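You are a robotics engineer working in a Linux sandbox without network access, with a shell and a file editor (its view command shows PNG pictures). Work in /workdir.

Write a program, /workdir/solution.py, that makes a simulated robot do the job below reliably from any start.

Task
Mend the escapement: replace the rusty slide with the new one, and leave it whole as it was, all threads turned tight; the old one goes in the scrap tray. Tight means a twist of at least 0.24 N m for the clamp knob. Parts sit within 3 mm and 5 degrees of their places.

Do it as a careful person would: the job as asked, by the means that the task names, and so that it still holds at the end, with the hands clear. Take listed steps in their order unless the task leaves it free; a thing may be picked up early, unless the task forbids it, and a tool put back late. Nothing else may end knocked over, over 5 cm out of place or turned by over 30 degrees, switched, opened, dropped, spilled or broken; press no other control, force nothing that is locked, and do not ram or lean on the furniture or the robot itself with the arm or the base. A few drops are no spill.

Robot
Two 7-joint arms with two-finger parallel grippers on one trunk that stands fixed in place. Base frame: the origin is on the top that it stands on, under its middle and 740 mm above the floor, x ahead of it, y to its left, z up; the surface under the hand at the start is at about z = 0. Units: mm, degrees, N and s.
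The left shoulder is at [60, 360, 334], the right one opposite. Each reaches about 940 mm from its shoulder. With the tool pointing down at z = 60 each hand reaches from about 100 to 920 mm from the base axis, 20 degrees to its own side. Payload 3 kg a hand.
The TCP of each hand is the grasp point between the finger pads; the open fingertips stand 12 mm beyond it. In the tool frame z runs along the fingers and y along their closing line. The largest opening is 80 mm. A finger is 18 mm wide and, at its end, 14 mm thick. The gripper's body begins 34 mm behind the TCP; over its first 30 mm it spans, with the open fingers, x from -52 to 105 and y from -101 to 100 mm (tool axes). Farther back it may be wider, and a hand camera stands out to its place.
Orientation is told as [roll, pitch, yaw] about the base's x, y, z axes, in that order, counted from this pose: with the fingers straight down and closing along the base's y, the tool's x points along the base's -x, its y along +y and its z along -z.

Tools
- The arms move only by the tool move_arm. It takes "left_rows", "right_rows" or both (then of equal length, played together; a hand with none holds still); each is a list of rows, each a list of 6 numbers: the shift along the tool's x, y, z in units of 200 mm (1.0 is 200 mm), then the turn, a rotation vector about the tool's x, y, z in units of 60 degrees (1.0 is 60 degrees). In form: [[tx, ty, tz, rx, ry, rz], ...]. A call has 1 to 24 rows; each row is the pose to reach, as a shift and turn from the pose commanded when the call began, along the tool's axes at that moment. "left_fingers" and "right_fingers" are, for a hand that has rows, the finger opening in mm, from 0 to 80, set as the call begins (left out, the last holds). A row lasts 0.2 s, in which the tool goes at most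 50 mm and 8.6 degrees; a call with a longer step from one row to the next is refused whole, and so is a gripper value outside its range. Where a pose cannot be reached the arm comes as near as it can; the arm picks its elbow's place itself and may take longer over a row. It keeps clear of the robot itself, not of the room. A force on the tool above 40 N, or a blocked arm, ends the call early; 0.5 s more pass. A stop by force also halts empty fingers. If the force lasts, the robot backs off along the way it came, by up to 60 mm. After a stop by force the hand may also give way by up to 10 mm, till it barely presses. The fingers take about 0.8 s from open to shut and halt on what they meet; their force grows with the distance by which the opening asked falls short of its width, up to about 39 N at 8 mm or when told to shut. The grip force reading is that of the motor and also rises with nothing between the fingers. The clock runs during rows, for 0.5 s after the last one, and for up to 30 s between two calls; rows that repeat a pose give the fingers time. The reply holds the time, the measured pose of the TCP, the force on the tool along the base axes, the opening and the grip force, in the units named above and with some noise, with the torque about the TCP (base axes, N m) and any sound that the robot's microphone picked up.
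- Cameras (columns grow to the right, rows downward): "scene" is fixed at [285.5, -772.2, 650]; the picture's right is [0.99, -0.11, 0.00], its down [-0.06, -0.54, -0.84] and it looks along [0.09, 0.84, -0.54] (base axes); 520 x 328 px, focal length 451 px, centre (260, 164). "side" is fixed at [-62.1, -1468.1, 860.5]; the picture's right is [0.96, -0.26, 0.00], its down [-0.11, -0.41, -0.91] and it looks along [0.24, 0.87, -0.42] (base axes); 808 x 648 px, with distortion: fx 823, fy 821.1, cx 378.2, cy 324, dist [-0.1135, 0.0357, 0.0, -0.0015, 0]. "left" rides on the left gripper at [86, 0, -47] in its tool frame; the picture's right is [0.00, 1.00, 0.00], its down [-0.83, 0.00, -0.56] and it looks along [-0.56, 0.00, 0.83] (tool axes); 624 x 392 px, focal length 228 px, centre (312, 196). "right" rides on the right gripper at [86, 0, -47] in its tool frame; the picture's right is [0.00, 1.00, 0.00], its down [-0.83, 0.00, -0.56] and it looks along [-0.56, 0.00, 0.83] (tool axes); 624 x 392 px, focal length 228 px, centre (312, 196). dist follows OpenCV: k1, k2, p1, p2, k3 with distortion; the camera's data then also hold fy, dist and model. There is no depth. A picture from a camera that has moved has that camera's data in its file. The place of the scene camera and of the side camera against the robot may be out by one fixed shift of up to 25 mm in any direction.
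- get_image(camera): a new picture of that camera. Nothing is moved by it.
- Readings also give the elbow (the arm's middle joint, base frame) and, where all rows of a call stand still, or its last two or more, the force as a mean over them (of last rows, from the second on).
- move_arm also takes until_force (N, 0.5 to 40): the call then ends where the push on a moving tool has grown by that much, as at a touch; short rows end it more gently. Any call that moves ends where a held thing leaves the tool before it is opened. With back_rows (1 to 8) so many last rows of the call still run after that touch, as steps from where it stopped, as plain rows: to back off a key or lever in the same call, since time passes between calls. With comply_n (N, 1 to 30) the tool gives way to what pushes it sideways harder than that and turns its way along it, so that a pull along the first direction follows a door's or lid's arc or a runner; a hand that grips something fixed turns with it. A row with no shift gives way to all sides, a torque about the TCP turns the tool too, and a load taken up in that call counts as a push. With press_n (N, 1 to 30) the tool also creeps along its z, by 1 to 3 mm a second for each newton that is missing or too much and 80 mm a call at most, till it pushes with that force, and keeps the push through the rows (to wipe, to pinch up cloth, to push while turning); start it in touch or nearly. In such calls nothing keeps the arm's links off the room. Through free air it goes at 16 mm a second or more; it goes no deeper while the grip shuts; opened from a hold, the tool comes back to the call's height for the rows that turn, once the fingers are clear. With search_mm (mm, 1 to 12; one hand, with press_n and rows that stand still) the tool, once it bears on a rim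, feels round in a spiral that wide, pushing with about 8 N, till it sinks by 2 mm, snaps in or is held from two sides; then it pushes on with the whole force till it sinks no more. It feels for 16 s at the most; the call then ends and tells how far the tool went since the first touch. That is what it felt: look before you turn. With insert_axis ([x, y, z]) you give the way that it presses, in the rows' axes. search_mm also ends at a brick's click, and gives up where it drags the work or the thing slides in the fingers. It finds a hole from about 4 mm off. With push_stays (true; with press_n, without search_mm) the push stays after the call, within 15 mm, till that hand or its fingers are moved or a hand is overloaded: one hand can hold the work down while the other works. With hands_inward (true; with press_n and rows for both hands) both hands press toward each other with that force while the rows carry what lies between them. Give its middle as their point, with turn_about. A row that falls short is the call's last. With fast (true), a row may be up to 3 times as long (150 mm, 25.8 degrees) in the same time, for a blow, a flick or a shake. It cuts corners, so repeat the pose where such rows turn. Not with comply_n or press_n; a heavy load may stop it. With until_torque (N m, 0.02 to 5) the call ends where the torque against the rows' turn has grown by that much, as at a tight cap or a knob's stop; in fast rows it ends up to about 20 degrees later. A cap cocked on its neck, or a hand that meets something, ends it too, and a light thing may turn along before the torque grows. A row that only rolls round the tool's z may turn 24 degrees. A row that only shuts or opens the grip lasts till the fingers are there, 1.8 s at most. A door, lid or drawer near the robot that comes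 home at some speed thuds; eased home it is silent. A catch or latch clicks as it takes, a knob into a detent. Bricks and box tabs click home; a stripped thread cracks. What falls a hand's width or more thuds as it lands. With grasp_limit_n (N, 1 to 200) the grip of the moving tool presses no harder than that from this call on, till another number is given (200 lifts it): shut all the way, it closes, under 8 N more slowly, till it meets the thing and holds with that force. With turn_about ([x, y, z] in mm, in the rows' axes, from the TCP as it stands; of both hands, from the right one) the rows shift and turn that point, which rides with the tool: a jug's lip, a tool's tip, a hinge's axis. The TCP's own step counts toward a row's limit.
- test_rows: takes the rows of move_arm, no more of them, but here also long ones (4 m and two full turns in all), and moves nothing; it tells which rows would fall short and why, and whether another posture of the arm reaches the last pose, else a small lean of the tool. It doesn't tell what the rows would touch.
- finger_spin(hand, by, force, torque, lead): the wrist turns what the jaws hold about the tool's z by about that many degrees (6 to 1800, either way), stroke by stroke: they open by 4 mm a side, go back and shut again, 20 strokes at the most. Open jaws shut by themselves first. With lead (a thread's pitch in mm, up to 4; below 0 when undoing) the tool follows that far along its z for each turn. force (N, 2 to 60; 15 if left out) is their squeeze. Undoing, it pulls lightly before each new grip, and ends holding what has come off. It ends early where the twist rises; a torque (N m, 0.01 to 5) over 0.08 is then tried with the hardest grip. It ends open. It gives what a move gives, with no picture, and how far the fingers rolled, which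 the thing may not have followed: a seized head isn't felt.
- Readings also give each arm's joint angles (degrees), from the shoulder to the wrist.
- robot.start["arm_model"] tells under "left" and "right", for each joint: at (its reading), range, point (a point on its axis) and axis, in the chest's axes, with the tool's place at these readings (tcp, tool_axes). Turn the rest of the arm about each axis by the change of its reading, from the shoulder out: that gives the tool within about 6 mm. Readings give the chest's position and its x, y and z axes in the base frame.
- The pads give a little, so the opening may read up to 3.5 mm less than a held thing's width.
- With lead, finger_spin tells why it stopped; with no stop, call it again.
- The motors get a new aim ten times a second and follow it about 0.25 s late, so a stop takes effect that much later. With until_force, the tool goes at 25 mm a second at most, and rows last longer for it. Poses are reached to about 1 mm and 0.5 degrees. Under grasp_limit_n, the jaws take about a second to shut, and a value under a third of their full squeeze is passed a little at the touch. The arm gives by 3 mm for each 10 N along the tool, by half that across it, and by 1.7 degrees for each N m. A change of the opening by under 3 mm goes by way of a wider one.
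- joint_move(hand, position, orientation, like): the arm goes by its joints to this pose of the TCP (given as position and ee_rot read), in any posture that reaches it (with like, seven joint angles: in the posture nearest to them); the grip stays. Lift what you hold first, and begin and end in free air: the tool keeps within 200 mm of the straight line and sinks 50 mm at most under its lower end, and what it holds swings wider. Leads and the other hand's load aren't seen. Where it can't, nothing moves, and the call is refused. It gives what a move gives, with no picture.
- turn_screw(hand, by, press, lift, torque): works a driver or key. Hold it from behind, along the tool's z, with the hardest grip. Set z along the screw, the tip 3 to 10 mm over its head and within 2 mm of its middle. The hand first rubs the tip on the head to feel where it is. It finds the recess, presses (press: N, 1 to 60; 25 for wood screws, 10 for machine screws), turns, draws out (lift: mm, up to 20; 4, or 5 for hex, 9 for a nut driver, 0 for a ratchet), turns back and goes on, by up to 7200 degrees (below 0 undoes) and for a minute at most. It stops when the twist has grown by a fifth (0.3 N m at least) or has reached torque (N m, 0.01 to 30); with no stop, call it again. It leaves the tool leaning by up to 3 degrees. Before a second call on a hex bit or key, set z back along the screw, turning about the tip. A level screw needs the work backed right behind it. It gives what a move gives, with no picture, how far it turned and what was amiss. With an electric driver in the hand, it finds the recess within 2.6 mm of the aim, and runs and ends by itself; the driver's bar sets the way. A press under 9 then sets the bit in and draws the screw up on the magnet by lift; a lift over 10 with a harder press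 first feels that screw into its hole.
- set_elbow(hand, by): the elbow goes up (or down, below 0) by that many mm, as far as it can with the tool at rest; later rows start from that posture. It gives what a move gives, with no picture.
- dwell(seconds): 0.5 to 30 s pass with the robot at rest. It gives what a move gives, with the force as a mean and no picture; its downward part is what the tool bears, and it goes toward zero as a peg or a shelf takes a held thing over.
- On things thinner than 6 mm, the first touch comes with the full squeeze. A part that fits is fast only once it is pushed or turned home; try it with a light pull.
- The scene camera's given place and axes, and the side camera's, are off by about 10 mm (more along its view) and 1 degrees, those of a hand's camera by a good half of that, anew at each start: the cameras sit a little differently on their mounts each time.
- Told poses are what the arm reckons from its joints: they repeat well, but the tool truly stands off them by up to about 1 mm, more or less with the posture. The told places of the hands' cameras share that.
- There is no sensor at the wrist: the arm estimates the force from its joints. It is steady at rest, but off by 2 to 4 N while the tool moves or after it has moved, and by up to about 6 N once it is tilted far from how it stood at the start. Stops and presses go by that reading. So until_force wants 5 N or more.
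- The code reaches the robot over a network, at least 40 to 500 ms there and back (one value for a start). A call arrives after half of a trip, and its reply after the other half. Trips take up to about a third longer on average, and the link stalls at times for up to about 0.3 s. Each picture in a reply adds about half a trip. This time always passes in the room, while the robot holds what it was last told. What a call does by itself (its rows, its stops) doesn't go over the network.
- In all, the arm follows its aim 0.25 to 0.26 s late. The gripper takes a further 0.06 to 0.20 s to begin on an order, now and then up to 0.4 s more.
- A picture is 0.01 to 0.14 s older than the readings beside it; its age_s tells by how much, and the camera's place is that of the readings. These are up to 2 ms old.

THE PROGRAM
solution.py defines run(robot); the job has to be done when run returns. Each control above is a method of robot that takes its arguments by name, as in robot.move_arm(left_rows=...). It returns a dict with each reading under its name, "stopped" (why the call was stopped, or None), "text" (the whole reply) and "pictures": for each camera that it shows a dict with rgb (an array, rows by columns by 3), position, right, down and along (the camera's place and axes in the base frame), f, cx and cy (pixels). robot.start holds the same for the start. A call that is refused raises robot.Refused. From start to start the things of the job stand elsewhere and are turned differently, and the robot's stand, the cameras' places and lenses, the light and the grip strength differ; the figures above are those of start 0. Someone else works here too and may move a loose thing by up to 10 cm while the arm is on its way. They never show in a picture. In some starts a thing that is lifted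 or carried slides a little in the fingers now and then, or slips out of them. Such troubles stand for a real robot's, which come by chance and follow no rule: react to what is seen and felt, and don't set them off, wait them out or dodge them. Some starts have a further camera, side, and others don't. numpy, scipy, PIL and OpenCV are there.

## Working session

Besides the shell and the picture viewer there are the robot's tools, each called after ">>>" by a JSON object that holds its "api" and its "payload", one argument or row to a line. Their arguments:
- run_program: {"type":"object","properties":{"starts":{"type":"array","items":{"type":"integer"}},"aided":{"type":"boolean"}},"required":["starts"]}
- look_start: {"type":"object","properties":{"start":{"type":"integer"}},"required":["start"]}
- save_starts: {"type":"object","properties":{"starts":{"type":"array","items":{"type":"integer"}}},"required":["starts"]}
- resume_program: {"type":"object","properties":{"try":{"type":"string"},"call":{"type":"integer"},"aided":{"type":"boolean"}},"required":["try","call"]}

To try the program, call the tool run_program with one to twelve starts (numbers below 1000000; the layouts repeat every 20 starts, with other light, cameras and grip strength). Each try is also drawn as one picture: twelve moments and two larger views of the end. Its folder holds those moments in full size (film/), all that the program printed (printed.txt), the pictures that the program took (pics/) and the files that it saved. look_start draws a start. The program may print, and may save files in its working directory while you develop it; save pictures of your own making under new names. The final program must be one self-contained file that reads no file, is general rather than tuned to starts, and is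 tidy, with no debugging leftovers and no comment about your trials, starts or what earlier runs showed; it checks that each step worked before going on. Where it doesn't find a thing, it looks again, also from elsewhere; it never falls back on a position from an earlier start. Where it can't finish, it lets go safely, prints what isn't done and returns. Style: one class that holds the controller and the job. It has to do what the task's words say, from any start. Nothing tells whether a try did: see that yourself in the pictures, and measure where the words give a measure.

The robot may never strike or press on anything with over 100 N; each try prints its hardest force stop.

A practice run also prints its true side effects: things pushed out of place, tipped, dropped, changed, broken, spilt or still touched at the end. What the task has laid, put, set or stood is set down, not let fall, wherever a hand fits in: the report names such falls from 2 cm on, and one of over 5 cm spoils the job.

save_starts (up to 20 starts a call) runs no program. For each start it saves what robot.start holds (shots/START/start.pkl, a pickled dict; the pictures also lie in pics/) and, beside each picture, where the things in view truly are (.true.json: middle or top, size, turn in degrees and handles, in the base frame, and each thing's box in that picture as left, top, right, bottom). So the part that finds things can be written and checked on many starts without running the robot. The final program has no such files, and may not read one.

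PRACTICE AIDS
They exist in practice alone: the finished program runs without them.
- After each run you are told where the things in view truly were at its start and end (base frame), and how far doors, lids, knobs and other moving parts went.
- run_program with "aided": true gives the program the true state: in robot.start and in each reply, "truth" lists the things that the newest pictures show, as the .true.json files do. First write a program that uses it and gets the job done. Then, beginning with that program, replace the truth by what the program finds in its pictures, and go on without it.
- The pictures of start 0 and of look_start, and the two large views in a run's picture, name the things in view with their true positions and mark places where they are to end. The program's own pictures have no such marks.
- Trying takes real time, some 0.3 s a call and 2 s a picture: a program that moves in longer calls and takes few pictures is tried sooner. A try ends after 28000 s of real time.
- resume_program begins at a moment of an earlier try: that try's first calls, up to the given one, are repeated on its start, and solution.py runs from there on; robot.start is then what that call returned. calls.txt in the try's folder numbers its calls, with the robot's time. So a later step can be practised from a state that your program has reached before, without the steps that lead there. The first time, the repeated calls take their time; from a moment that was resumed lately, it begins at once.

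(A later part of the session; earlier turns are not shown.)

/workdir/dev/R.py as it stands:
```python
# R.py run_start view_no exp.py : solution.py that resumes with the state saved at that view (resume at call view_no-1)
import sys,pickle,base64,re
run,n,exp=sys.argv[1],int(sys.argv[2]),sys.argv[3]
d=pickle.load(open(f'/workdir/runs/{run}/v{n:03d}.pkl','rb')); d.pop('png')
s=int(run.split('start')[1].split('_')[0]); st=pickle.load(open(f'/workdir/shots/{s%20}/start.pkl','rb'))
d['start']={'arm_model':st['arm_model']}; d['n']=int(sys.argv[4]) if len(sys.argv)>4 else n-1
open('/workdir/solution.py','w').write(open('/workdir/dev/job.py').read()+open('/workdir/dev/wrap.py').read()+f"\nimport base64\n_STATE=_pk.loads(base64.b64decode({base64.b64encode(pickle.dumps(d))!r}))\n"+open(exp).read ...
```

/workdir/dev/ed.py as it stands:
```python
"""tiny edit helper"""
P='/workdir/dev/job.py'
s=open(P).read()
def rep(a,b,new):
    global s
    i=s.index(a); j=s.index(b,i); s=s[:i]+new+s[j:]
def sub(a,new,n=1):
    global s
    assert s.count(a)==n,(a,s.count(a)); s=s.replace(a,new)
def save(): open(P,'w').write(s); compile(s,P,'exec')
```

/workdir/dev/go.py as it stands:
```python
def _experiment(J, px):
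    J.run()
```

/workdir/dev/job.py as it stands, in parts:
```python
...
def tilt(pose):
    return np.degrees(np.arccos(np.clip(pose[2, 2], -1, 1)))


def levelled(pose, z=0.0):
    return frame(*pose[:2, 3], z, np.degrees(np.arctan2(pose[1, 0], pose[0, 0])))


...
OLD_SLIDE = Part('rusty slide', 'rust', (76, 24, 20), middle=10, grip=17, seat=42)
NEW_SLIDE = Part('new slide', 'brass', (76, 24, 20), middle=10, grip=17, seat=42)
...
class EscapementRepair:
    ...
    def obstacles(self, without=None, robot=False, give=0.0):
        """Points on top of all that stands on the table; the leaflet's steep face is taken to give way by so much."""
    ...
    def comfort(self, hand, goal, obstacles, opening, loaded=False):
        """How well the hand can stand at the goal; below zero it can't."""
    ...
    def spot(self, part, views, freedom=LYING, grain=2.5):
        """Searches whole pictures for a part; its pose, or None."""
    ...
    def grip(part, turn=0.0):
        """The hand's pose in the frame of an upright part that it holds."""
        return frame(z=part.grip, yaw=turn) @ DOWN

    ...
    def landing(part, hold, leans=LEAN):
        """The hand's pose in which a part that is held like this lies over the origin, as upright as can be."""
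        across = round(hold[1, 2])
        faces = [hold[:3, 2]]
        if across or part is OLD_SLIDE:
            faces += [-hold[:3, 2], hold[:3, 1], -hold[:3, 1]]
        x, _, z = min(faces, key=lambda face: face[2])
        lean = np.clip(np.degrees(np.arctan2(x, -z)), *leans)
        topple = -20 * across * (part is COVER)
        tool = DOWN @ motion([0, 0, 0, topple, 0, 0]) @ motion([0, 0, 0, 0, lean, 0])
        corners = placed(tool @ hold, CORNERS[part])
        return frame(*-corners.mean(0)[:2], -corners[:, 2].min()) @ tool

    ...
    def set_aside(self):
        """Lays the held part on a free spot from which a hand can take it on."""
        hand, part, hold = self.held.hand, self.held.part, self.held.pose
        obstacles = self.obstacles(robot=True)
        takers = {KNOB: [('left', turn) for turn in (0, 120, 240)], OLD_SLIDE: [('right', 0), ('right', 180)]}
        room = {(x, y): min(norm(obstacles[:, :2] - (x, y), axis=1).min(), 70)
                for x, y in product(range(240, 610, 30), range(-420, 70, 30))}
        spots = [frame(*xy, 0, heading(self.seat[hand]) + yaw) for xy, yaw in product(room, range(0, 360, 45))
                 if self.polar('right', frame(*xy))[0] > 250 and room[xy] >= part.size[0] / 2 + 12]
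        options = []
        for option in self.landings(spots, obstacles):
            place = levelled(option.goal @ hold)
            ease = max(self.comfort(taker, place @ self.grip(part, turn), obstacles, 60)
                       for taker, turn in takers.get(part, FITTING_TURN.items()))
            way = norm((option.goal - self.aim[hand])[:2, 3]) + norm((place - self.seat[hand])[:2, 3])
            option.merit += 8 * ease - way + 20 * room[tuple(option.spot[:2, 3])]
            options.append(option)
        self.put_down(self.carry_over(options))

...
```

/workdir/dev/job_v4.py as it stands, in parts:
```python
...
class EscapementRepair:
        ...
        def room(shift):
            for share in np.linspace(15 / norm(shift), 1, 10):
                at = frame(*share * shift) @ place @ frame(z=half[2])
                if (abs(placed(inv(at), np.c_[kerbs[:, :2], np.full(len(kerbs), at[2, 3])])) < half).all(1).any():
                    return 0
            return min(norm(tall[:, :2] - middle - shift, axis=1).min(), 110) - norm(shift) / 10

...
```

```bash
cd /workdir; dev/S 061 276 320 760 | cut -c1-210 | head -60; grep -E "passed its limit" runs/061_start276/log.txt | sed -E 's/F \[.*j \[[^]]*\]//' | cut -c1-300
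```

```text
 320 !! raised in travel ('the right hand did not arrive (test rig drop)')
 359 < LOCATED new slide <399.7 -64.1 21.0|-6.9 -2.4 -31.3 v> TRUE [[400,-65,10.0],149,180]
 359 < choose_grip {merit=-511.13 hand=right goal=<403.6 -67.2 16.9|1.1 39.7 -37.3 v> hold=<-6.4 0.1 -0.0|-0.0 -42.4 0.0 v> width=24
 389 < carry_over <450.0 -60.0 0.0|0.0 0.0 89.8>
 389 < hold True <-5.4 0.4 0.1|0.3 -39.4 -0.5 v>
 424 < LOCATED new slide <450.2 -32.0 20.1|-4.3 -1.2 89.6 v> TRUE [[450,-33,10.0],-90,180]
 424 < choose_grip {merit=-485.05 hand=right goal=<450.4 -34.2 18.3|-4.6 -19.9 91.1 v> hold=<2.7 0.1 1.0|0.0 18.8 0.0 v> width=24
 449 < carry_over <420.0 -120.0 0.0|0.0 0.0 -0.2>
 449 < hold True <2.6 0.5 -0.1|-0.3 23.3 -0.4 v>
 480 < LOCATED new slide <396.0 -119.8 20.2|0.0 0.0 0.1 v> TRUE [[396,-120,10.0],-180,180]
 480 < choose_grip {merit=-498.76 hand=right goal=<400.5 -119.8 16.5|-0.0 40.0 0.1 v> hold=<-5.8 0.0 -0.0|0.0 -40.0 -0.0 v> width=24
 508 < carry_over <420.0 -120.0 0.0|0.0 0.0 179.8>
 508 < hold True <-5.1 0.5 0.5|0.1 -37.1 -0.1 v>
 544 < LOCATED new slide <394.0 -119.0 19.8|0.0 0.0 -179.9 v> TRUE [[394,-120,10.0],0,180]
 544 < choose_grip {merit=-495.63 hand=right goal=<376.4 -119.0 16.4|0.0 -20.0 -179.9 v> hold=<-15.4 -0.0 9.2|0.0 20.0 0.0 v> width=24
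 576 < carry_over <510.0 -270.0 0.0|0.0 0.0 -45.2>
 576 < hold True <-16.0 0.3 9.9|-0.3 20.2 -0.5 v>
 607 < LOCATED new slide <488.5 -249.1 20.4|0.0 0.0 -44.8 v> TRUE [[488,-249,10.0],135,180]
 607 < choose_grip {merit=-423.67 hand=right goal=<491.7 -245.9 16.5|-0.0 40.0 45.2 v> hold=<-5.9 0.0 0.1|40.0 0.0 -90.0 v> width=76
 628 < carry_over <570.0 -300.0 0.0|0.0 0.0 89.8>
 628 < hold True <-7.0 0.3 -0.3|45.1 0.2 -90.2 v>
 662 < LOCATED new slide <568.5 -313.1 12.3|90.0 0.0 177.0> TRUE [[569,-304,12.0],177,90]
 662 < choose_grip {merit=-59.27 hand=right goal=<569.3 -298.6 17.6|0.0 40.0 87.0 v> hold=<-7.7 0.0 -13.4|50.0 0.0 90.0> width=76
 682 < carry_over <570.0 -300.0 0.0|0.0 0.0 89.8>
 682 < hold True <-7.9 0.4 -12.9|46.8 -0.2 90.2>
 716 < LOCATED new slide <569.4 -307.3 0.0|0.0 0.0 178.3> TRUE [[569,-308,10.0],178,0]
 716 < choose_grip {merit=51.59 hand=right goal=<569.4 -307.3 17.0|0.0 0.0 -1.7 v> hold=<-0.0 0.0 -17.0|0.0 0.0 180.0> width=24
 735 > insert 42 
 740 < hold True <-0.6 0.5 -16.1|-0.1 -0.2 -179.9>
 749 < choose_grip {merit=48.74 hand=right goal=<545.5 -151.8 13.5|0.0 0.0 134.9 v> hold=<0.0 0.0 -13.5|0.0 0.0 180.0> width=42
 753 !! raised in look_again ('the cover plate has moved')
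 755 < choose_grip {merit=42.49 hand=right goal=<538.5 -147.3 13.5|0.0 0.0 114.3 v> hold=<0.0 0.0 -13.5|0.0 0.0 -180.0> width=42
  287    #181 R 9 {'until_force': 20} [194.9, 15.1, 24.7] [-10.2, -20.0, 50.1]  STOP stopped in row 2 (right hand): the force on the tool passed its limit at 40 N (the readings are from after the 
```

```bash
cd /workdir/dev; python3 - <<'E'
from ed import *
sub('''        if across or part is OLD_SLIDE:
            faces +=''','''        if across or part is OLD_SLIDE or (part is NEW_SLIDE and round(hold[1, 1])):
            faces +=''')
sub('''        """Lays the held part on a free spot from which a hand can take it on."""
        hand, part, hold = self.held.hand, self.held.part, self.held.pose
''','''        """Lays the held part on a free spot from which a hand can take it on; one yet to be righted, in the open."""
        hand, part, hold = self.held.hand, self.held.part, self.held.pose
''')
sub('''        room = {(x, y): min(norm(obstacles[:, :2] - (x, y), axis=1).min(), 70)
''','''        room = {(x, y): min(norm(obstacles[:, :2] - (x, y), axis=1).min(), 130)
''')
sub('''            place = levelled(option.goal @ hold)
            ease = max(self.comfort(taker, place @ self.grip(part, turn), obstacles, 60)
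''','''            place, free = option.goal @ hold, room[tuple(option.spot[:2, 3])]
            ease = max(self.comfort(taker, levelled(place) @ self.grip(part, turn), obstacles, 60)
''')
sub('''8 * ease - way + 20 * room[tuple(option.spot[:2, 3])]''','''8 * ease - way + 20 * min(free, 70) + 6 * free * (tilt(place) > 12)''')
save()
E
python3 unused.py; awk 'length>120' job.py; grep -E "^ +3[2-5][0-9] .*(overview \[|close_views \[)" ../runs/061_start276/log.txt; grep -E "^ +3[0-2][0-9] +(#|RIG|>)" ../runs/061_start276/log.txt | cut -c1-150 | tail -12
```

```text
[] 1341
  340  < overview [view211,view209,view213]
  359  < close_views [view216,view220,view223]
  315    #200 R 6 {'until_force': 20} [416.6, -80.8, 42.8] [0.1, 0.1, 96.6] F [-1.4, 2.0, -3.7] Tz 0.03 op 23.7 38.9 j [-19, 34, 48, 140, -59, 29, -17
  315  > insert 42 
  315   > travel right <289.9 -120.2 123.0|0.0 0.0 89.8 v> 
  315    RIG DROP new slide 7 11
  320 > recover 
  320  > write_off 
  321   #204 R 1 {'grasp_limit_n': 200.0, 'right_fingers': 38.0} [289.8, -120.5, 123.5] [0.0, 0.2, 89.9] F [0.1, 1.1, 0.0] Tz 0.32 op 38.0 0.1 j [-74,
  322  #205 R 4  [289.8, -120.6, 150.4] [0.0, 0.2, 89.8] F [-0.1, 0.7, -1.9] Tz 0.0 op 38.0 0.1 j [-80, 29, 115, 165, -46, 38, -12]  
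  322 > locate new slide 
  322  > overview right 260 -70 
  322   > swing right 55.41 
  325    #206 R 13  [289.3, -121.1, 370.2] [0.0, 0.2, 89.9] F [0.5, 0.8, -0.9] Tz 0.05 op 38.0 0.1 j [-86, 54, 142, 148, -30, 80, -15]  
```

```bash
cd /workdir/dev; python3 R.py 061_start276 209 go.py; grep -E "#20[6-9]|#210" ../runs/061_start276/log.txt | cut -c1-120; sed -n 205,212p ../runs/061_start276/calls.txt | cut -c1-120
```

```text
  325    #206 R 13  [289.3, -121.1, 370.2] [0.0, 0.2, 89.9] F [0.5, 0.8, -0.9] Tz 0.05 op 38.0 0.1 j [-86, 54, 142, 148,
  331    #207 R 0 {'hand': 'right', 'position': [309.80250055361023, 2.213625802734782, 450.0], 'orientation': [0.0, 0.0
  335    #208 R 16 {'right_fingers': 80.0} [261.1, -160.2, 379.7] [0.0, 19.9, 0.2] F [0.9, 0.3, -0.9] Tz 0.28 op 80.0 0.
  337    #210 R 8 {'right_fingers': 80.0} [260.0, -69.9, 380.1] [0.0, 19.9, 0.2] F [-0.7, 0.0, 0.1] Tz 0.19 op 80.0 0.0 
205 322.1 s move_arm
206 325.3 s move_arm
207 330.7 s joint_move
208 334.9 s move_arm
209 334.9 s get_image
210 337.2 s move_arm
211 337.3 s get_image
212 339.6 s move_arm
```

>>> {"api": "resume_program", "payload": {
  "try": "061_start276",
  "call": 208,
  "aided": true
}}

```text
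start 276: the program ran to its end; ended at 776 s after 280 calls; force stops 1, the hardest at 40 N; side effects: none; picture: runs/062_start276/film.png
truly, at the start (base frame, mm): new slide middle [417.0, -81.0, 10.0], turned -63.0 degrees; cover plate middle [290.0, -120.0, 68.0], turned -90.0 degrees; clamp knob middle [290.0, -120.0, 87.0], turned -90.0 degrees; scrap tray top [260.0, 160.0, 4.0], turned -90.0 degrees; leaflet middle [483.0, 236.0, 133.0], turned -92.0 degrees; scrap tray middle [260.0, 160.0, 15.0], turned -90.0 degrees
truly, at the end (base frame, mm): new slide middle [290.0, -120.0, 52.0], turned -90.0 degrees; cover plate middle [290.0, -120.0, 67.0], turned -90.0 degrees; clamp knob middle [290.0, -120.0, 87.0], turned -6.0 degrees; rusty slide middle [260.0, 172.0, 14.0], turned -91.0 degrees; scrap tray top [260.0, 160.0, 4.0], turned -90.0 degrees; scrap tray middle [260.0, 160.0, 15.0], turned -90.0 degrees
510 the cover plate has moved
The escapement is mended.
t 776.3 calls 488
```

```bash
cd /workdir; cp dev/job.py dev/job_v8.py; cp dev/job.py solution.py; grep -nE "truth|open\(|pickle|import " solution.py
```

```text
8:from collections import namedtuple
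9:from itertools import product
10:from types import SimpleNamespace
12:import cv2
13:import numpy as np
14:from numpy.linalg import inv, norm
15:from scipy import ndimage
16:from scipy.optimize import least_squares
17:from scipy.spatial.transform import Rotation
```

>>> {"api": "run_program", "payload": {
  "starts": [300,301,302,303,304,305,306,307,308,309]
}}

```text
start 300: the program ran to its end; ended at 689 s after 399 calls; force stops 2, the hardest at 40 N; side effects: none; picture: runs/063_start300/film.png
truly, at the start (base frame, mm): new slide middle [241.0, -173.0, 10.0], turned 3.0 degrees; cover plate middle [240.0, -20.0, 68.0], turned -90.0 degrees; clamp knob middle [240.0, -20.0, 87.0], turned -90.0 degrees; scrap tray top [210.0, 260.0, 4.0], turned -90.0 degrees; leaflet middle [447.0, 195.0, 133.0], turned -74.0 degrees
truly, at the end (base frame, mm): new slide middle [240.0, -20.0, 52.0], turned -90.0 degrees; cover plate middle [240.0, -20.0, 68.0], turned -90.0 degrees; clamp knob middle [240.0, -20.0, 87.0], turned 2.0 degrees; rusty slide middle [209.0, 260.0, 14.0], turned -29.0 degrees; scrap tray top [210.0, 260.0, 4.0], turned -90.0 degrees; leaflet middle [447.0, 195.0, 133.0], turned -74.0 degrees; scrap tray middle [210.0, 260.0, 15.0], turned -90.0 degrees
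the clamp knob is not between the fingers
the right hand did not arrive (stopped in row 13 (right hand): the held thing left the tool; the commanded pose is now the measured one)
The escapement is mended.

start 301: the program ran to its end; ended at 609 s after 338 calls; force stops 0; side effects: none; picture: runs/063_start301/film.png
truly, at the start (base frame, mm): new slide middle [280.0, -323.0, 10.0], turned 171.0 degrees; cover plate middle [290.0, -120.0, 68.0], turned -90.0 degrees; clamp knob middle [290.0, -120.0, 87.0], turned -90.0 degrees; scrap tray top [260.0, 160.0, 4.0], turned -90.0 degrees; leaflet middle [542.0, 139.0, 133.0], turned -100.0 degrees; scrap tray middle [260.0, 160.0, 15.0], turned -90.0 degrees
truly, at the end (base frame, mm): new slide middle [290.0, -120.0, 52.0], turned -90.0 degrees; cover plate middle [290.0, -120.0, 68.0], turned -90.0 degrees; clamp knob middle [290.0, -120.0, 87.0], turned 4.0 degrees; rusty slide middle [261.0, 161.0, 14.0], turned -30.0 degrees; scrap tray top [260.0, 160.0, 4.0], turned -90.0 degrees; scrap tray middle [260.0, 160.0, 15.0], turned -90.0 degrees; leaflet middle [542.0, 139.0, 133.0], turned -100.0 degrees
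the new slide has moved
The escapement is mended.

start 302: the program ran to its end; ended at 636 s after 344 calls; force stops 0; side effects: none; picture: runs/063_start302/film.png
truly, at the start (base frame, mm): new slide middle [475.0, -187.0, 10.0], turned 31.0 degrees; cover plate middle [340.0, -70.0, 68.0], turned -90.0 degrees; clamp knob middle [340.0, -70.0, 87.0], turned -90.0 degrees; scrap tray top [310.0, 210.0, 4.0], turned -90.0 degrees; leaflet middle [528.0, 249.0, 133.0], turned -90.0 degrees; scrap tray middle [310.0, 210.0, 15.0], turned -90.0 degrees
truly, at the end (base frame, mm): new slide middle [340.0, -70.0, 52.0], turned -90.0 degrees; cover plate middle [340.0, -69.0, 68.0], turned -90.0 degrees; clamp knob middle [340.0, -70.0, 87.0], turned -61.0 degrees; rusty slide middle [310.0, 210.0, 14.0], turned -150.0 degrees; scrap tray top [310.0, 210.0, 4.0], turned -90.0 degrees; scrap tray middle [310.0, 210.0, 15.0], turned -90.0 degrees; leaflet middle [528.0, 249.0, 133.0], turned -90.0 degrees
the new slide is not where it was
The escapement is mended.

start 303: the program ran to its end; ended at 506 s after 322 calls; force stops 0; side effects: none; picture: runs/063_start303/film.png
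truly, at the start (base frame, mm): new slide middle [229.0, -144.0, 10.0], turned -158.0 degrees; cover plate middle [340.0, -20.0, 68.0], turned -90.0 degrees; clamp knob middle [340.0, -20.0, 87.0], turned -90.0 degrees; scrap tray top [310.0, 260.0, 4.0], turned -90.0 degrees; leaflet middle [563.0, 333.0, 133.0], turned -87.0 degrees; scrap tray middle [310.0, 260.0, 15.0], turned -90.0 degrees
truly, at the end (base frame, mm): new slide middle [340.0, -19.0, 52.0], turned -90.0 degrees; cover plate middle [340.0, -20.0, 68.0], turned -90.0 degrees; clamp knob middle [340.0, -20.0, 87.0], turned 3.0 degrees; rusty slide middle [309.0, 260.0, 14.0], turned -150.0 degrees; scrap tray top [310.0, 260.0, 4.0], turned -90.0 degrees; scrap tray middle [310.0, 260.0, 15.0], turned -90.0 degrees
the new slide has moved
The escapement is mended.

start 304: the program ran to its end; ended at 565 s after 327 calls; force stops 0; side effects: none; picture: runs/063_start304/film.png
truly, at the start (base frame, mm): new slide middle [264.0, -176.0, 10.0], turned 158.0 degrees; cover plate middle [240.0, -20.0, 68.0], turned -90.0 degrees; clamp knob middle [240.0, -20.0, 87.0], turned -90.0 degrees; rusty slide middle [240.0, -20.0, 52.0], turned -90.0 degrees; scrap tray top [210.0, 260.0, 4.0], turned -90.0 degrees; leaflet middle [453.0, 176.0, 133.0], turned -98.0 degrees
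truly, at the end (base frame, mm): new slide middle [240.0, -19.0, 52.0], turned -90.0 degrees; cover plate middle [240.0, -20.0, 68.0], turned -90.0 degrees; clamp knob middle [240.0, -20.0, 87.0], turned 3.0 degrees; rusty slide middle [208.0, 260.0, 14.0], turned -29.0 degrees; scrap tray top [210.0, 260.0, 4.0], turned -90.0 degrees; leaflet middle [453.0, 176.0, 133.0], turned -98.0 degrees; scrap tray middle [210.0, 260.0, 15.0], turned -90.0 degrees
The escapement is mended.

start 305: the program ran to its end; ended at 510 s after 342 calls; force stops 0; side effects: none; picture: runs/063_start305/film.png
truly, at the start (base frame, mm): new slide middle [299.0, -251.0, 10.0], turned -170.0 degrees; cover plate middle [340.0, -120.0, 68.0], turned -90.0 degrees; clamp knob middle [340.0, -120.0, 87.0], turned -90.0 degrees; scrap tray top [310.0, 160.0, 4.0], turned -90.0 degrees; leaflet middle [575.0, 288.0, 133.0], turned -84.0 degrees
truly, at the end (base frame, mm): new slide middle [340.0, -119.0, 52.0], turned -90.0 degrees; cover plate middle [341.0, -120.0, 68.0], turned -90.0 degrees; clamp knob middle [340.0, -120.0, 87.0], turned 0.0 degrees; rusty slide middle [310.0, 161.0, 14.0], turned -150.0 degrees; scrap tray top [310.0, 160.0, 4.0], turned -90.0 degrees; scrap tray middle [310.0, 160.0, 15.0], turned -90.0 degrees
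The escapement is mended.

start 306: the program ran to its end; ended at 486 s after 314 calls; force stops 0; side effects: none; picture: runs/063_start306/film.png
truly, at the start (base frame, mm): new slide middle [456.0, -118.0, 10.0], turned -114.0 degrees; cover plate middle [290.0, -70.0, 68.0], turned -90.0 degrees; clamp knob middle [290.0, -70.0, 87.0], turned -90.0 degrees; scrap tray top [260.0, 210.0, 4.0], turned -90.0 degrees; leaflet middle [536.0, 185.0, 133.0], turned -84.0 degrees; scrap tray middle [260.0, 210.0, 15.0], turned -90.0 degrees
truly, at the end (base frame, mm): new slide middle [290.0, -71.0, 52.0], turned -90.0 degrees; cover plate middle [290.0, -70.0, 68.0], turned -90.0 degrees; clamp knob middle [290.0, -70.0, 87.0], turned -1.0 degrees; rusty slide middle [258.0, 211.0, 14.0], turned -151.0 degrees; scrap tray top [260.0, 210.0, 4.0], turned -90.0 degrees; scrap tray middle [260.0, 210.0, 15.0], turned -90.0 degrees; leaflet middle [536.0, 185.0, 133.0], turned -84.0 degrees
The escapement is mended.

start 307: the program ran to its end; ended at 500 s after 326 calls; force stops 0; side effects: none; picture: runs/063_start307/film.png
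truly, at the start (base frame, mm): new slide middle [266.0, -273.0, 10.0], turned -148.0 degrees; cover plate middle [290.0, -120.0, 68.0], turned -90.0 degrees; clamp knob middle [290.0, -120.0, 87.0], turned -90.0 degrees; rusty slide middle [290.0, -120.0, 52.0], turned -90.0 degrees; scrap tray top [260.0, 160.0, 4.0], turned -90.0 degrees; leaflet middle [561.0, 135.0, 133.0], turned -102.0 degrees; scrap tray middle [260.0, 160.0, 15.0], turned -90.0 degrees
truly, at the end (base frame, mm): cover plate middle [290.0, -121.0, 67.0], turned -90.0 degrees; clamp knob middle [290.0, -120.0, 87.0], turned 113.0 degrees; rusty slide middle [260.0, 159.0, 14.0], turned -150.0 degrees; scrap tray top [260.0, 160.0, 4.0], turned -90.0 degrees; scrap tray middle [260.0, 160.0, 15.0], turned -90.0 degrees; leaflet middle [561.0, 135.0, 133.0], turned -102.0 degrees
the cover plate has moved
The escapement is mended.

start 308: the program ran to its end; ended at 551 s after 326 calls; force stops 0; side effects: none; picture: runs/063_start308/film.png
truly, at the start (base frame, mm): new slide middle [433.0, -275.0, 10.0], turned 39.0 degrees; cover plate middle [340.0, -120.0, 68.0], turned -90.0 degrees; clamp knob middle [340.0, -120.0, 87.0], turned -90.0 degrees; scrap tray top [310.0, 160.0, 4.0], turned -90.0 degrees; leaflet middle [591.0, 163.0, 133.0], turned -94.0 degrees
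truly, at the end (base frame, mm): new slide middle [340.0, -119.0, 52.0], turned -90.0 degrees; cover plate middle [340.0, -119.0, 68.0], turned -90.0 degrees; clamp knob middle [340.0, -120.0, 87.0], turned 2.0 degrees; rusty slide middle [310.0, 159.0, 14.0], turned -150.0 degrees; scrap tray top [310.0, 160.0, 4.0], turned -90.0 degrees; scrap tray middle [310.0, 160.0, 15.0], turned -90.0 degrees; leaflet middle [591.0, 163.0, 133.0], turned -94.0 degrees
The escapement is mended.

start 309: the program ran to its end; ended at 613 s after 322 calls; force stops 0; side effects: none; picture: runs/063_start309/film.png
truly, at the start (base frame, mm): new slide middle [478.0, 17.0, 10.0], turned 80.0 degrees; cover plate middle [290.0, 30.0, 68.0], turned -90.0 degrees; clamp knob middle [290.0, 30.0, 87.0], turned -90.0 degrees; scrap tray top [260.0, 310.0, 4.0], turned -90.0 degrees; leaflet middle [546.0, 322.0, 133.0], turned -73.0 degrees; scrap tray middle [260.0, 310.0, 15.0], turned -90.0 degrees
truly, at the end (base frame, mm): new slide middle [290.0, 30.0, 52.0], turned -91.0 degrees; cover plate middle [290.0, 30.0, 67.0], turned -90.0 degrees; clamp knob middle [290.0, 30.0, 87.0], turned -10.0 degrees; rusty slide middle [262.0, 310.0, 14.0], turned -150.0 degrees; scrap tray top [260.0, 310.0, 4.0], turned -90.0 degrees; scrap tray middle [260.0, 310.0, 15.0], turned -90.0 degrees; leaflet middle [546.0, 322.0, 133.0], turned -73.0 degrees
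The escapement is mended.
```

```bash
cd /workdir; cat dev/P.py; ls runs/063_start307/pics | grep png | tr '\n' ' '; echo; ls runs/063_start300; grep -vE "move_arm$|get_image$|test_rows$|joint_move$" runs/063_start300/calls.txt | head; cat runs/063_start300/printed.txt
```

```text
# P.py run_start cols scale n... : montage of a try's own pictures
import sys,glob,cv2,numpy as np
d,cols,sc=sys.argv[1],int(sys.argv[2]),float(sys.argv[3]); ims=[]
for n in sys.argv[4:]:
    f=glob.glob(f'/workdir/runs/{d}/pics/{int(n):03d}_*.png')[0]
    im=cv2.resize(cv2.imread(f),None,fx=sc,fy=sc,interpolation=cv2.INTER_CUBIC); cv2.putText(im,f.split('/')[-1],(3,14),0,.5,(0,255,255),1); ims.append(im)
while len(ims)%cols: ims.append(ims[0]*0)
cv2.imwrite('/workdir/v/a.png',np.vstack([np.hstack(ims[i:i+cols]) for i in range(0,len(ims),cols)]))
000_left.png 000_right.png 000_scene.png 000_side.png 006_right.png 009_right.png 011_right.png 014_right.png 016_right.png 020_right.png 023_right.png 030_left.png 033_left.png 037_left.png 040_left.png 042_left.png 046_left.png 053_left.png 061_left.png 068_left.png 075_left.png 082_left.png 090_left.png 097_left.png 104_left.png 113_left.png 122_left.png 132_left.png 141_left.png 150_left.png 155_left.png 165_right.png 171_right.png 176_right.png 185_right.png 186_right.png 192_right.png 199_left.png 201_left.png 208_left.png 214_left.png 220_right.png 222_right.png 230_left.png 232_left.png 239_left.png 245_left.png 249_left.png 251_left.png 257_left.png 265_left.png 268_left.png 274_left.png 281_left.png 287_left.png 294_left.png 300_left.png 306_left.png 313_left.png 319_left.png 325_left.png 332_left.png 338_left.png 344_left.png 351_left.png 357_left.png 363_left.png 370_left.png 
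calls.txt
film
film.png
pics
printed.txt
solution.py
the clamp knob is not between the fingers
the right hand did not arrive (stopped in row 13 (right hand): the held thing left the tool; the commanded pose is now the measured one)
The escapement is mended.
```

View /workdir/runs/063_start300/film.png

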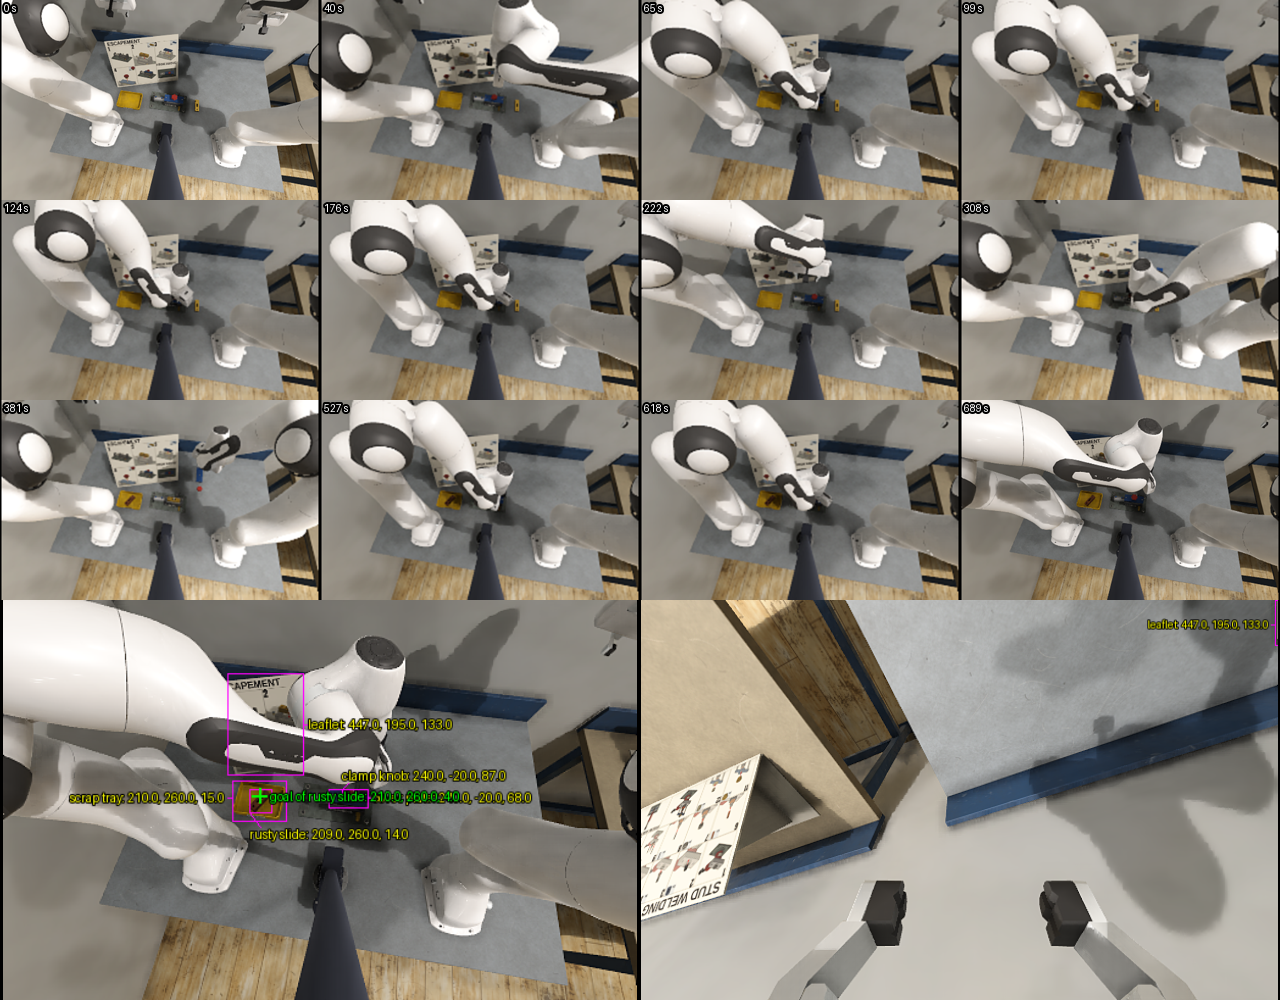

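```bash
cd /workdir; python3 dev/P.py 063_start307 2 1.0 192 214 245 370; awk 'NR>200 && NR<330 {printf "%s:%s:%s ", $1,$2,substr($4,1,4)}' runs/063_start300/calls.txt; ls runs/063_start300/pics | grep png | tr '\n' ' '
```

```text
201:354.1:move 202:354.3:get_ 203:355.8:move 204:357.0:move 205:361.7:move 206:363.4:move 207:365.3:move 208:365.6:get_ 209:369.3:move 210:372.0:join 211:375.0:join 212:375.2:test 213:381.1:move 214:383.5:move 215:383.7:get_ 216:388.2:move 217:388.5:get_ 218:389.8:move 219:392.3:move 220:393.6:move 221:395.0:move 222:398.3:move 223:399.9:move 224:401.6:move 225:407.0:move 226:407.2:get_ 227:409.6:move 228:409.9:get_ 229:412.4:move 230:412.6:get_ 231:415.1:test 232:418.9:move 233:419.1:get_ 234:419.5:test 235:421.8:move 236:422.1:get_ 237:422.5:test 238:424.8:move 239:425.1:get_ 240:427.4:test 241:430.0:move 242:430.2:get_ 243:434.5:move 244:434.7:get_ 245:436.1:move 246:438.7:move 247:440.5:move 248:443.3:move 249:444.2:test 250:447.2:move 251:447.4:get_ 252:448.7:move 253:450.9:move 254:452.2:move 255:454.2:move 256:454.4:get_ 257:454.9:test 258:460.4:move 259:462.1:move 260:462.4:get_ 261:466.7:move 262:466.9:get_ 263:468.2:move 264:470.8:move 265:472.1:move 266:473.6:move 267:478.6:move 268:478.9:get_ 269:480.6:move 270:481.8:move 271:485.4:move 272:486.5:move 273:488.2:move 274:488.5:get_ 275:492.4:move 276:495.5:join 277:498.3:join 278:498.6:test 279:502.9:move 280:503.1:get_ 281:507.7:move 282:507.9:get_ 283:509.2:move 284:511.8:move 285:513.1:move 286:514.7:move 287:519.2:move 288:519.5:get_ 289:520.8:move 290:521.9:move 291:523.5:move 292:523.7:get_ 293:527.0:move 294:527.2:get_ 295:532.8:move 296:534.1:move 297:535.7:move 298:537.6:move 299:537.8:get_ 300:540.5:move 301:541.8:move 302:542.0:get_ 303:543.5:move 304:545.1:move 305:547.8:move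 306:549.0:move 307:551.3:move 308:551.5:get_ 309:553.1:move 310:554.8:move 311:557.6:move 312:559.3:move 313:561.7:move 314:561.9:get_ 315:563.4:move 316:565.1:move 317:567.5:move 318:568.8:move 319:571.2:move 320:571.4:get_ 321:573.0:move 322:574.7:move 323:577.1:move 324:578.3:move 325:580.6:move 326:580.9:get_ 327:582.4:move 328:583.9:move 329:587.0:move 000_left.png 000_right.png 000_scene.png 000_side.png 005_right.png 007_right.png 010_right.png 014_right.png 016_right.png 020_right.png 023_right.png 030_left.png 033_left.png 037_left.png 040_left.png 042_left.png 046_left.png 054_left.png 061_left.png 069_left.png 077_left.png 084_left.png 091_left.png 099_left.png 106_left.png 115_left.png 124_left.png 133_left.png 142_left.png 152_left.png 155_left.png 157_left.png 160_left.png 164_left.png 167_left.png 169_left.png 173_left.png 182_left.png 187_left.png 196_right.png 202_right.png 208_right.png 217_right.png 218_right.png 223_right.png 231_left.png 234_left.png 240_left.png 247_left.png 255_right.png 257_right.png 267_right.png 269_right.png 271_right.png 274_right.png 277_right.png 281_right.png 284_right.png 286_right.png 294_right.png 299_right.png 303_right.png 305_right.png 312_right.png 318_right.png 325_left.png 327_left.png 333_left.png 337_left.png 340_left.png 345_left.png 348_left.png 354_left.png 361_left.png 367_left.png 373_left.png 380_left.png 386_left.png 392_left.png 399_left.png 405_left.png 411_left.png 417_left.png 424_left.png 430_left.png 436_left.png 442_left.png 448_left.png 
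```

View /workdir/v/a.png

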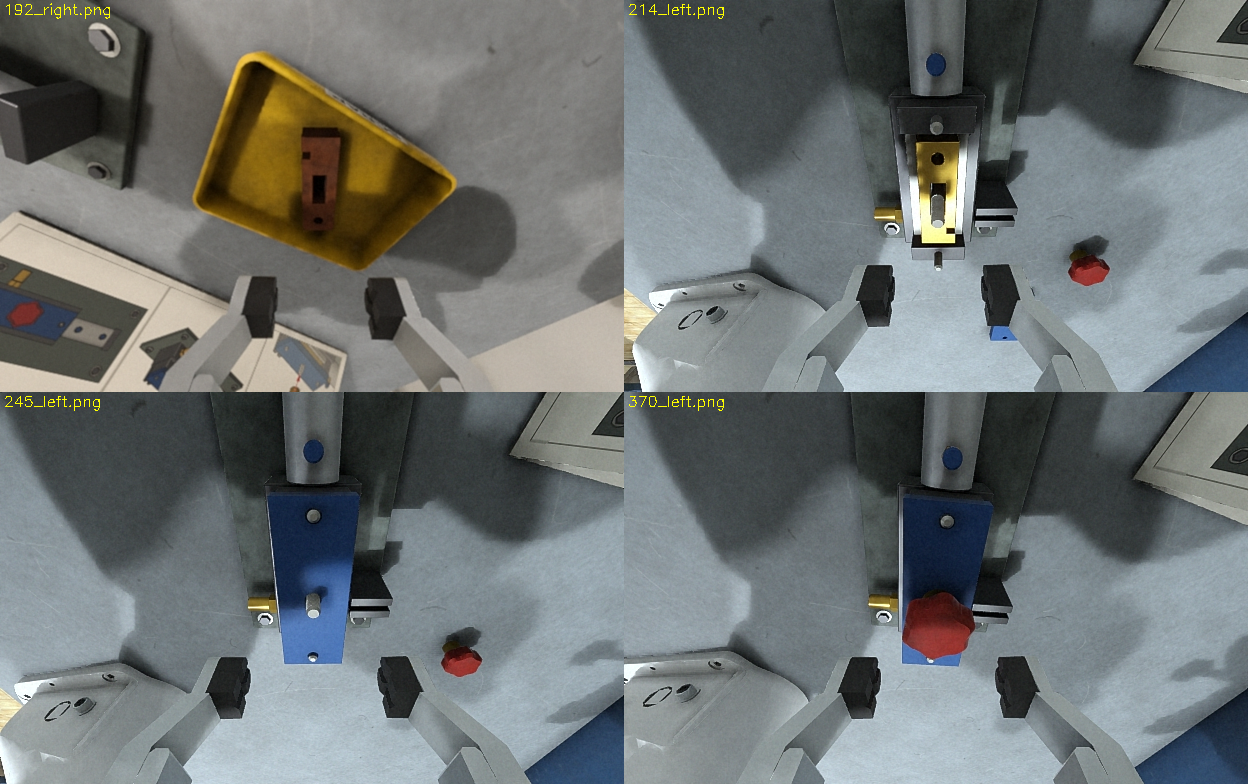

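>>> {"api": "run_program", "payload": {
  "starts": [310,311,312,313,314,315,316,317,318,319]
}}

```text
start 310: the program ran to its end; ended at 630 s after 401 calls; force stops 0; side effects: none; picture: runs/064_start310/film.png
truly, at the start (base frame, mm): new slide middle [196.0, -137.0, 10.0], turned 143.0 degrees; cover plate middle [240.0, 30.0, 68.0], turned -90.0 degrees; clamp knob middle [240.0, 30.0, 87.0], turned -90.0 degrees; scrap tray top [210.0, 310.0, 4.0], turned -90.0 degrees; leaflet middle [484.0, 296.0, 133.0], turned -95.0 degrees; scrap tray middle [210.0, 310.0, 15.0], turned -90.0 degrees
truly, at the end (base frame, mm): new slide middle [240.0, 30.0, 52.0], turned -90.0 degrees; cover plate middle [240.0, 30.0, 68.0], turned -90.0 degrees; clamp knob middle [240.0, 30.0, 87.0], turned 4.0 degrees; rusty slide middle [210.0, 300.0, 14.0], turned -30.0 degrees; scrap tray top [210.0, 310.0, 4.0], turned -90.0 degrees; scrap tray middle [210.0, 310.0, 15.0], turned -90.0 degrees; leaflet middle [484.0, 296.0, 133.0], turned -95.0 degrees
the right hand did not arrive (stopped in row 4 (right hand): the held thing left the tool; the commanded pose is now the measured one)
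the cover plate is not between the fingers
the right hand did not arrive (stopped in row 9 (right hand): the held thing left the tool; the commanded pose is now the measured one)
The escapement is mended.

start 311: the program ran to its end; ended at 584 s after 323 calls; force stops 0; side effects: none; picture: runs/064_start311/film.png
truly, at the start (base frame, mm): new slide middle [477.0, -128.0, 10.0], turned 116.0 degrees; cover plate middle [340.0, -120.0, 68.0], turned -90.0 degrees; clamp knob middle [340.0, -120.0, 87.0], turned -90.0 degrees; scrap tray top [310.0, 160.0, 4.0], turned -90.0 degrees; leaflet middle [597.0, 230.0, 133.0], turned -80.0 degrees; scrap tray middle [310.0, 160.0, 15.0], turned -90.0 degrees
truly, at the end (base frame, mm): new slide middle [340.0, -120.0, 52.0], turned -90.0 degrees; cover plate middle [340.0, -119.0, 68.0], turned -90.0 degrees; clamp knob middle [340.0, -120.0, 87.0], turned 7.0 degrees; rusty slide middle [309.0, 160.0, 14.0], turned -150.0 degrees; scrap tray top [310.0, 160.0, 4.0], turned -90.0 degrees; scrap tray middle [310.0, 160.0, 15.0], turned -90.0 degrees
The escapement is mended.

start 312: the program ran to its end; ended at 557 s after 346 calls; force stops 0; side effects: none; picture: runs/064_start312/film.png
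truly, at the start (base frame, mm): new slide middle [188.0, -239.0, 10.0], turned 158.0 degrees; cover plate middle [240.0, 30.0, 68.0], turned -90.0 degrees; clamp knob middle [240.0, 30.0, 87.0], turned -90.0 degrees; scrap tray top [210.0, 310.0, 4.0], turned -90.0 degrees; leaflet middle [483.0, 292.0, 133.0], turned -81.0 degrees; scrap tray middle [210.0, 310.0, 15.0], turned -90.0 degrees
truly, at the end (base frame, mm): new slide middle [240.0, 30.0, 52.0], turned -90.0 degrees; cover plate middle [241.0, 30.0, 68.0], turned -90.0 degrees; clamp knob middle [240.0, 30.0, 87.0], turned 2.0 degrees; rusty slide middle [209.0, 300.0, 14.0], turned -30.0 degrees; scrap tray top [210.0, 310.0, 4.0], turned -90.0 degrees; scrap tray middle [210.0, 310.0, 15.0], turned -90.0 degrees; leaflet middle [483.0, 292.0, 133.0], turned -81.0 degrees
The escapement is mended.

start 313: the program ran to its end; ended at 660 s after 333 calls; force stops 0; side effects: none; picture: runs/064_start313/film.png
truly, at the start (base frame, mm): new slide middle [184.0, -173.0, 10.0], turned 70.0 degrees; cover plate middle [340.0, -20.0, 68.0], turned -90.0 degrees; clamp knob middle [340.0, -20.0, 87.0], turned -90.0 degrees; scrap tray top [310.0, 260.0, 4.0], turned -90.0 degrees; leaflet middle [536.0, 327.0, 133.0], turned -73.0 degrees; scrap tray middle [310.0, 260.0, 15.0], turned -90.0 degrees
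truly, at the end (base frame, mm): new slide middle [340.0, -20.0, 52.0], turned -90.0 degrees; cover plate middle [340.0, -21.0, 67.0], turned -90.0 degrees; clamp knob middle [340.0, -20.0, 87.0], turned -6.0 degrees; rusty slide middle [311.0, 260.0, 14.0], turned -150.0 degrees; scrap tray top [310.0, 260.0, 4.0], turned -90.0 degrees; scrap tray middle [310.0, 260.0, 15.0], turned -90.0 degrees; leaflet middle [536.0, 327.0, 133.0], turned -73.0 degrees
The escapement is mended.

start 314: the program ran to its end; ended at 607 s after 331 calls; force stops 0; side effects: none; picture: runs/064_start314/film.png
truly, at the start (base frame, mm): new slide middle [226.0, -318.0, 10.0], turned -179.0 degrees; cover plate middle [240.0, -120.0, 68.0], turned -90.0 degrees; clamp knob middle [240.0, -120.0, 87.0], turned -90.0 degrees; rusty slide middle [240.0, -120.0, 52.0], turned -90.0 degrees; scrap tray top [210.0, 160.0, 4.0], turned -90.0 degrees; leaflet middle [509.0, 152.0, 133.0], turned -104.0 degrees
truly, at the end (base frame, mm): new slide middle [240.0, -119.0, 52.0], turned -90.0 degrees; cover plate middle [240.0, -120.0, 68.0], turned -89.0 degrees; clamp knob middle [240.0, -120.0, 87.0], turned 1.0 degrees; rusty slide middle [209.0, 159.0, 14.0], turned -30.0 degrees; scrap tray top [210.0, 160.0, 4.0], turned -90.0 degrees; scrap tray middle [210.0, 160.0, 15.0], turned -90.0 degrees; leaflet middle [509.0, 152.0, 133.0], turned -104.0 degrees
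The escapement is mended.

start 315: the program ran to its end; ended at 622 s after 325 calls; force stops 0; side effects: none; picture: runs/064_start315/film.png
truly, at the start (base frame, mm): new slide middle [180.0, -165.0, 10.0], turned 155.0 degrees; cover plate middle [290.0, -70.0, 68.0], turned -90.0 degrees; clamp knob middle [290.0, -70.0, 87.0], turned -90.0 degrees; rusty slide middle [290.0, -70.0, 52.0], turned -90.0 degrees; scrap tray top [260.0, 210.0, 4.0], turned -90.0 degrees; leaflet middle [573.0, 124.0, 133.0], turned -84.0 degrees; scrap tray middle [260.0, 210.0, 15.0], turned -90.0 degrees
truly, at the end (base frame, mm): new slide middle [290.0, -70.0, 52.0], turned -90.0 degrees; cover plate middle [290.0, -70.0, 68.0], turned -90.0 degrees; clamp knob middle [290.0, -70.0, 87.0], turned -2.0 degrees; rusty slide middle [260.0, 209.0, 14.0], turned -30.0 degrees; scrap tray top [260.0, 210.0, 4.0], turned -90.0 degrees; leaflet middle [573.0, 124.0, 133.0], turned -84.0 degrees; scrap tray middle [260.0, 210.0, 15.0], turned -90.0 degrees
The escapement is mended.

start 316: the program ran to its end; ended at 494 s after 326 calls; force stops 0; side effects: none; picture: runs/064_start316/film.png
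truly, at the start (base frame, mm): new slide middle [417.0, -81.0, 10.0], turned -63.0 degrees; cover plate middle [290.0, -120.0, 68.0], turned -90.0 degrees; clamp knob middle [290.0, -120.0, 87.0], turned -90.0 degrees; scrap tray top [260.0, 160.0, 4.0], turned -90.0 degrees; leaflet middle [483.0, 236.0, 133.0], turned -92.0 degrees; scrap tray middle [260.0, 160.0, 15.0], turned -90.0 degrees
truly, at the end (base frame, mm): new slide middle [290.0, -121.0, 52.0], turned -90.0 degrees; cover plate middle [290.0, -120.0, 68.0], turned -89.0 degrees; clamp knob middle [290.0, -120.0, 87.0], turned 0.0 degrees; rusty slide middle [261.0, 160.0, 14.0], turned -150.0 degrees; scrap tray top [260.0, 160.0, 4.0], turned -90.0 degrees; scrap tray middle [260.0, 160.0, 15.0], turned -90.0 degrees
the new slide has moved
The escapement is mended.

start 317: the program ran to its end; ended at 527 s after 327 calls; force stops 0; side effects: none; picture: runs/064_start317/film.png
truly, at the start (base frame, mm): new slide middle [355.0, -215.0, 10.0], turned -85.0 degrees; cover plate middle [240.0, -70.0, 68.0], turned -90.0 degrees; clamp knob middle [240.0, -70.0, 87.0], turned -90.0 degrees; scrap tray top [210.0, 210.0, 4.0], turned -90.0 degrees; leaflet middle [482.0, 126.0, 133.0], turned -82.0 degrees
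truly, at the end (base frame, mm): new slide middle [240.0, -70.0, 52.0], turned -90.0 degrees; cover plate middle [239.0, -71.0, 68.0], turned -90.0 degrees; clamp knob middle [240.0, -70.0, 87.0], turned 3.0 degrees; rusty slide middle [211.0, 210.0, 14.0], turned -150.0 degrees; scrap tray top [210.0, 210.0, 4.0], turned -90.0 degrees; leaflet middle [482.0, 126.0, 133.0], turned -82.0 degrees; scrap tray middle [210.0, 210.0, 15.0], turned -90.0 degrees
the cover plate has moved
The escapement is mended.

start 318: the program ran to its end; ended at 721 s after 423 calls; force stops 0; side effects: none; picture: runs/064_start318/film.png
truly, at the start (base frame, mm): new slide middle [533.0, -27.0, 10.0], turned -96.0 degrees; cover plate middle [340.0, -20.0, 68.0], turned -90.0 degrees; clamp knob middle [340.0, -20.0, 87.0], turned -90.0 degrees; scrap tray top [310.0, 260.0, 4.0], turned -90.0 degrees; leaflet middle [541.0, 253.0, 133.0], turned -86.0 degrees; scrap tray middle [310.0, 260.0, 15.0], turned -90.0 degrees
truly, at the end (base frame, mm): new slide middle [340.0, -21.0, 52.0], turned -90.0 degrees; cover plate middle [340.0, -20.0, 68.0], turned -90.0 degrees; clamp knob middle [340.0, -20.0, 87.0], turned -122.0 degrees; rusty slide middle [310.0, 260.0, 14.0], turned -30.0 degrees; scrap tray top [310.0, 260.0, 4.0], turned -90.0 degrees; leaflet middle [541.0, 253.0, 133.0], turned -86.0 degrees; scrap tray middle [310.0, 260.0, 15.0], turned -90.0 degrees
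the left hand did not arrive (stopped in row 7 (left hand): the held thing left the tool; the commanded pose is now the measured one)
The escapement is mended.

start 319: the program ran to its end; ended at 742 s after 409 calls; force stops 0; side effects: none; picture: runs/064_start319/film.png
truly, at the start (base frame, mm): new slide middle [136.0, -97.0, 10.0], turned 22.0 degrees; cover plate middle [290.0, -20.0, 68.0], turned -90.0 degrees; clamp knob middle [290.0, -20.0, 87.0], turned -90.0 degrees; rusty slide middle [290.0, -20.0, 52.0], turned -90.0 degrees; scrap tray top [260.0, 260.0, 4.0], turned -90.0 degrees; leaflet middle [507.0, 389.0, 133.0], turned -86.0 degrees; scrap tray middle [260.0, 260.0, 15.0], turned -90.0 degrees
truly, at the end (base frame, mm): new slide middle [290.0, -20.0, 52.0], turned -90.0 degrees; cover plate middle [290.0, -21.0, 68.0], turned -90.0 degrees; clamp knob middle [290.0, -20.0, 87.0], turned -121.0 degrees; rusty slide middle [259.0, 261.0, 14.0], turned -30.0 degrees; scrap tray top [260.0, 260.0, 4.0], turned -90.0 degrees; scrap tray middle [260.0, 260.0, 15.0], turned -90.0 degrees
the rusty slide is not between the fingers
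the left hand did not arrive (stopped in row 7 (left hand): the held thing left the tool; the commanded pose is now the measured one)
The escapement is mended.
```

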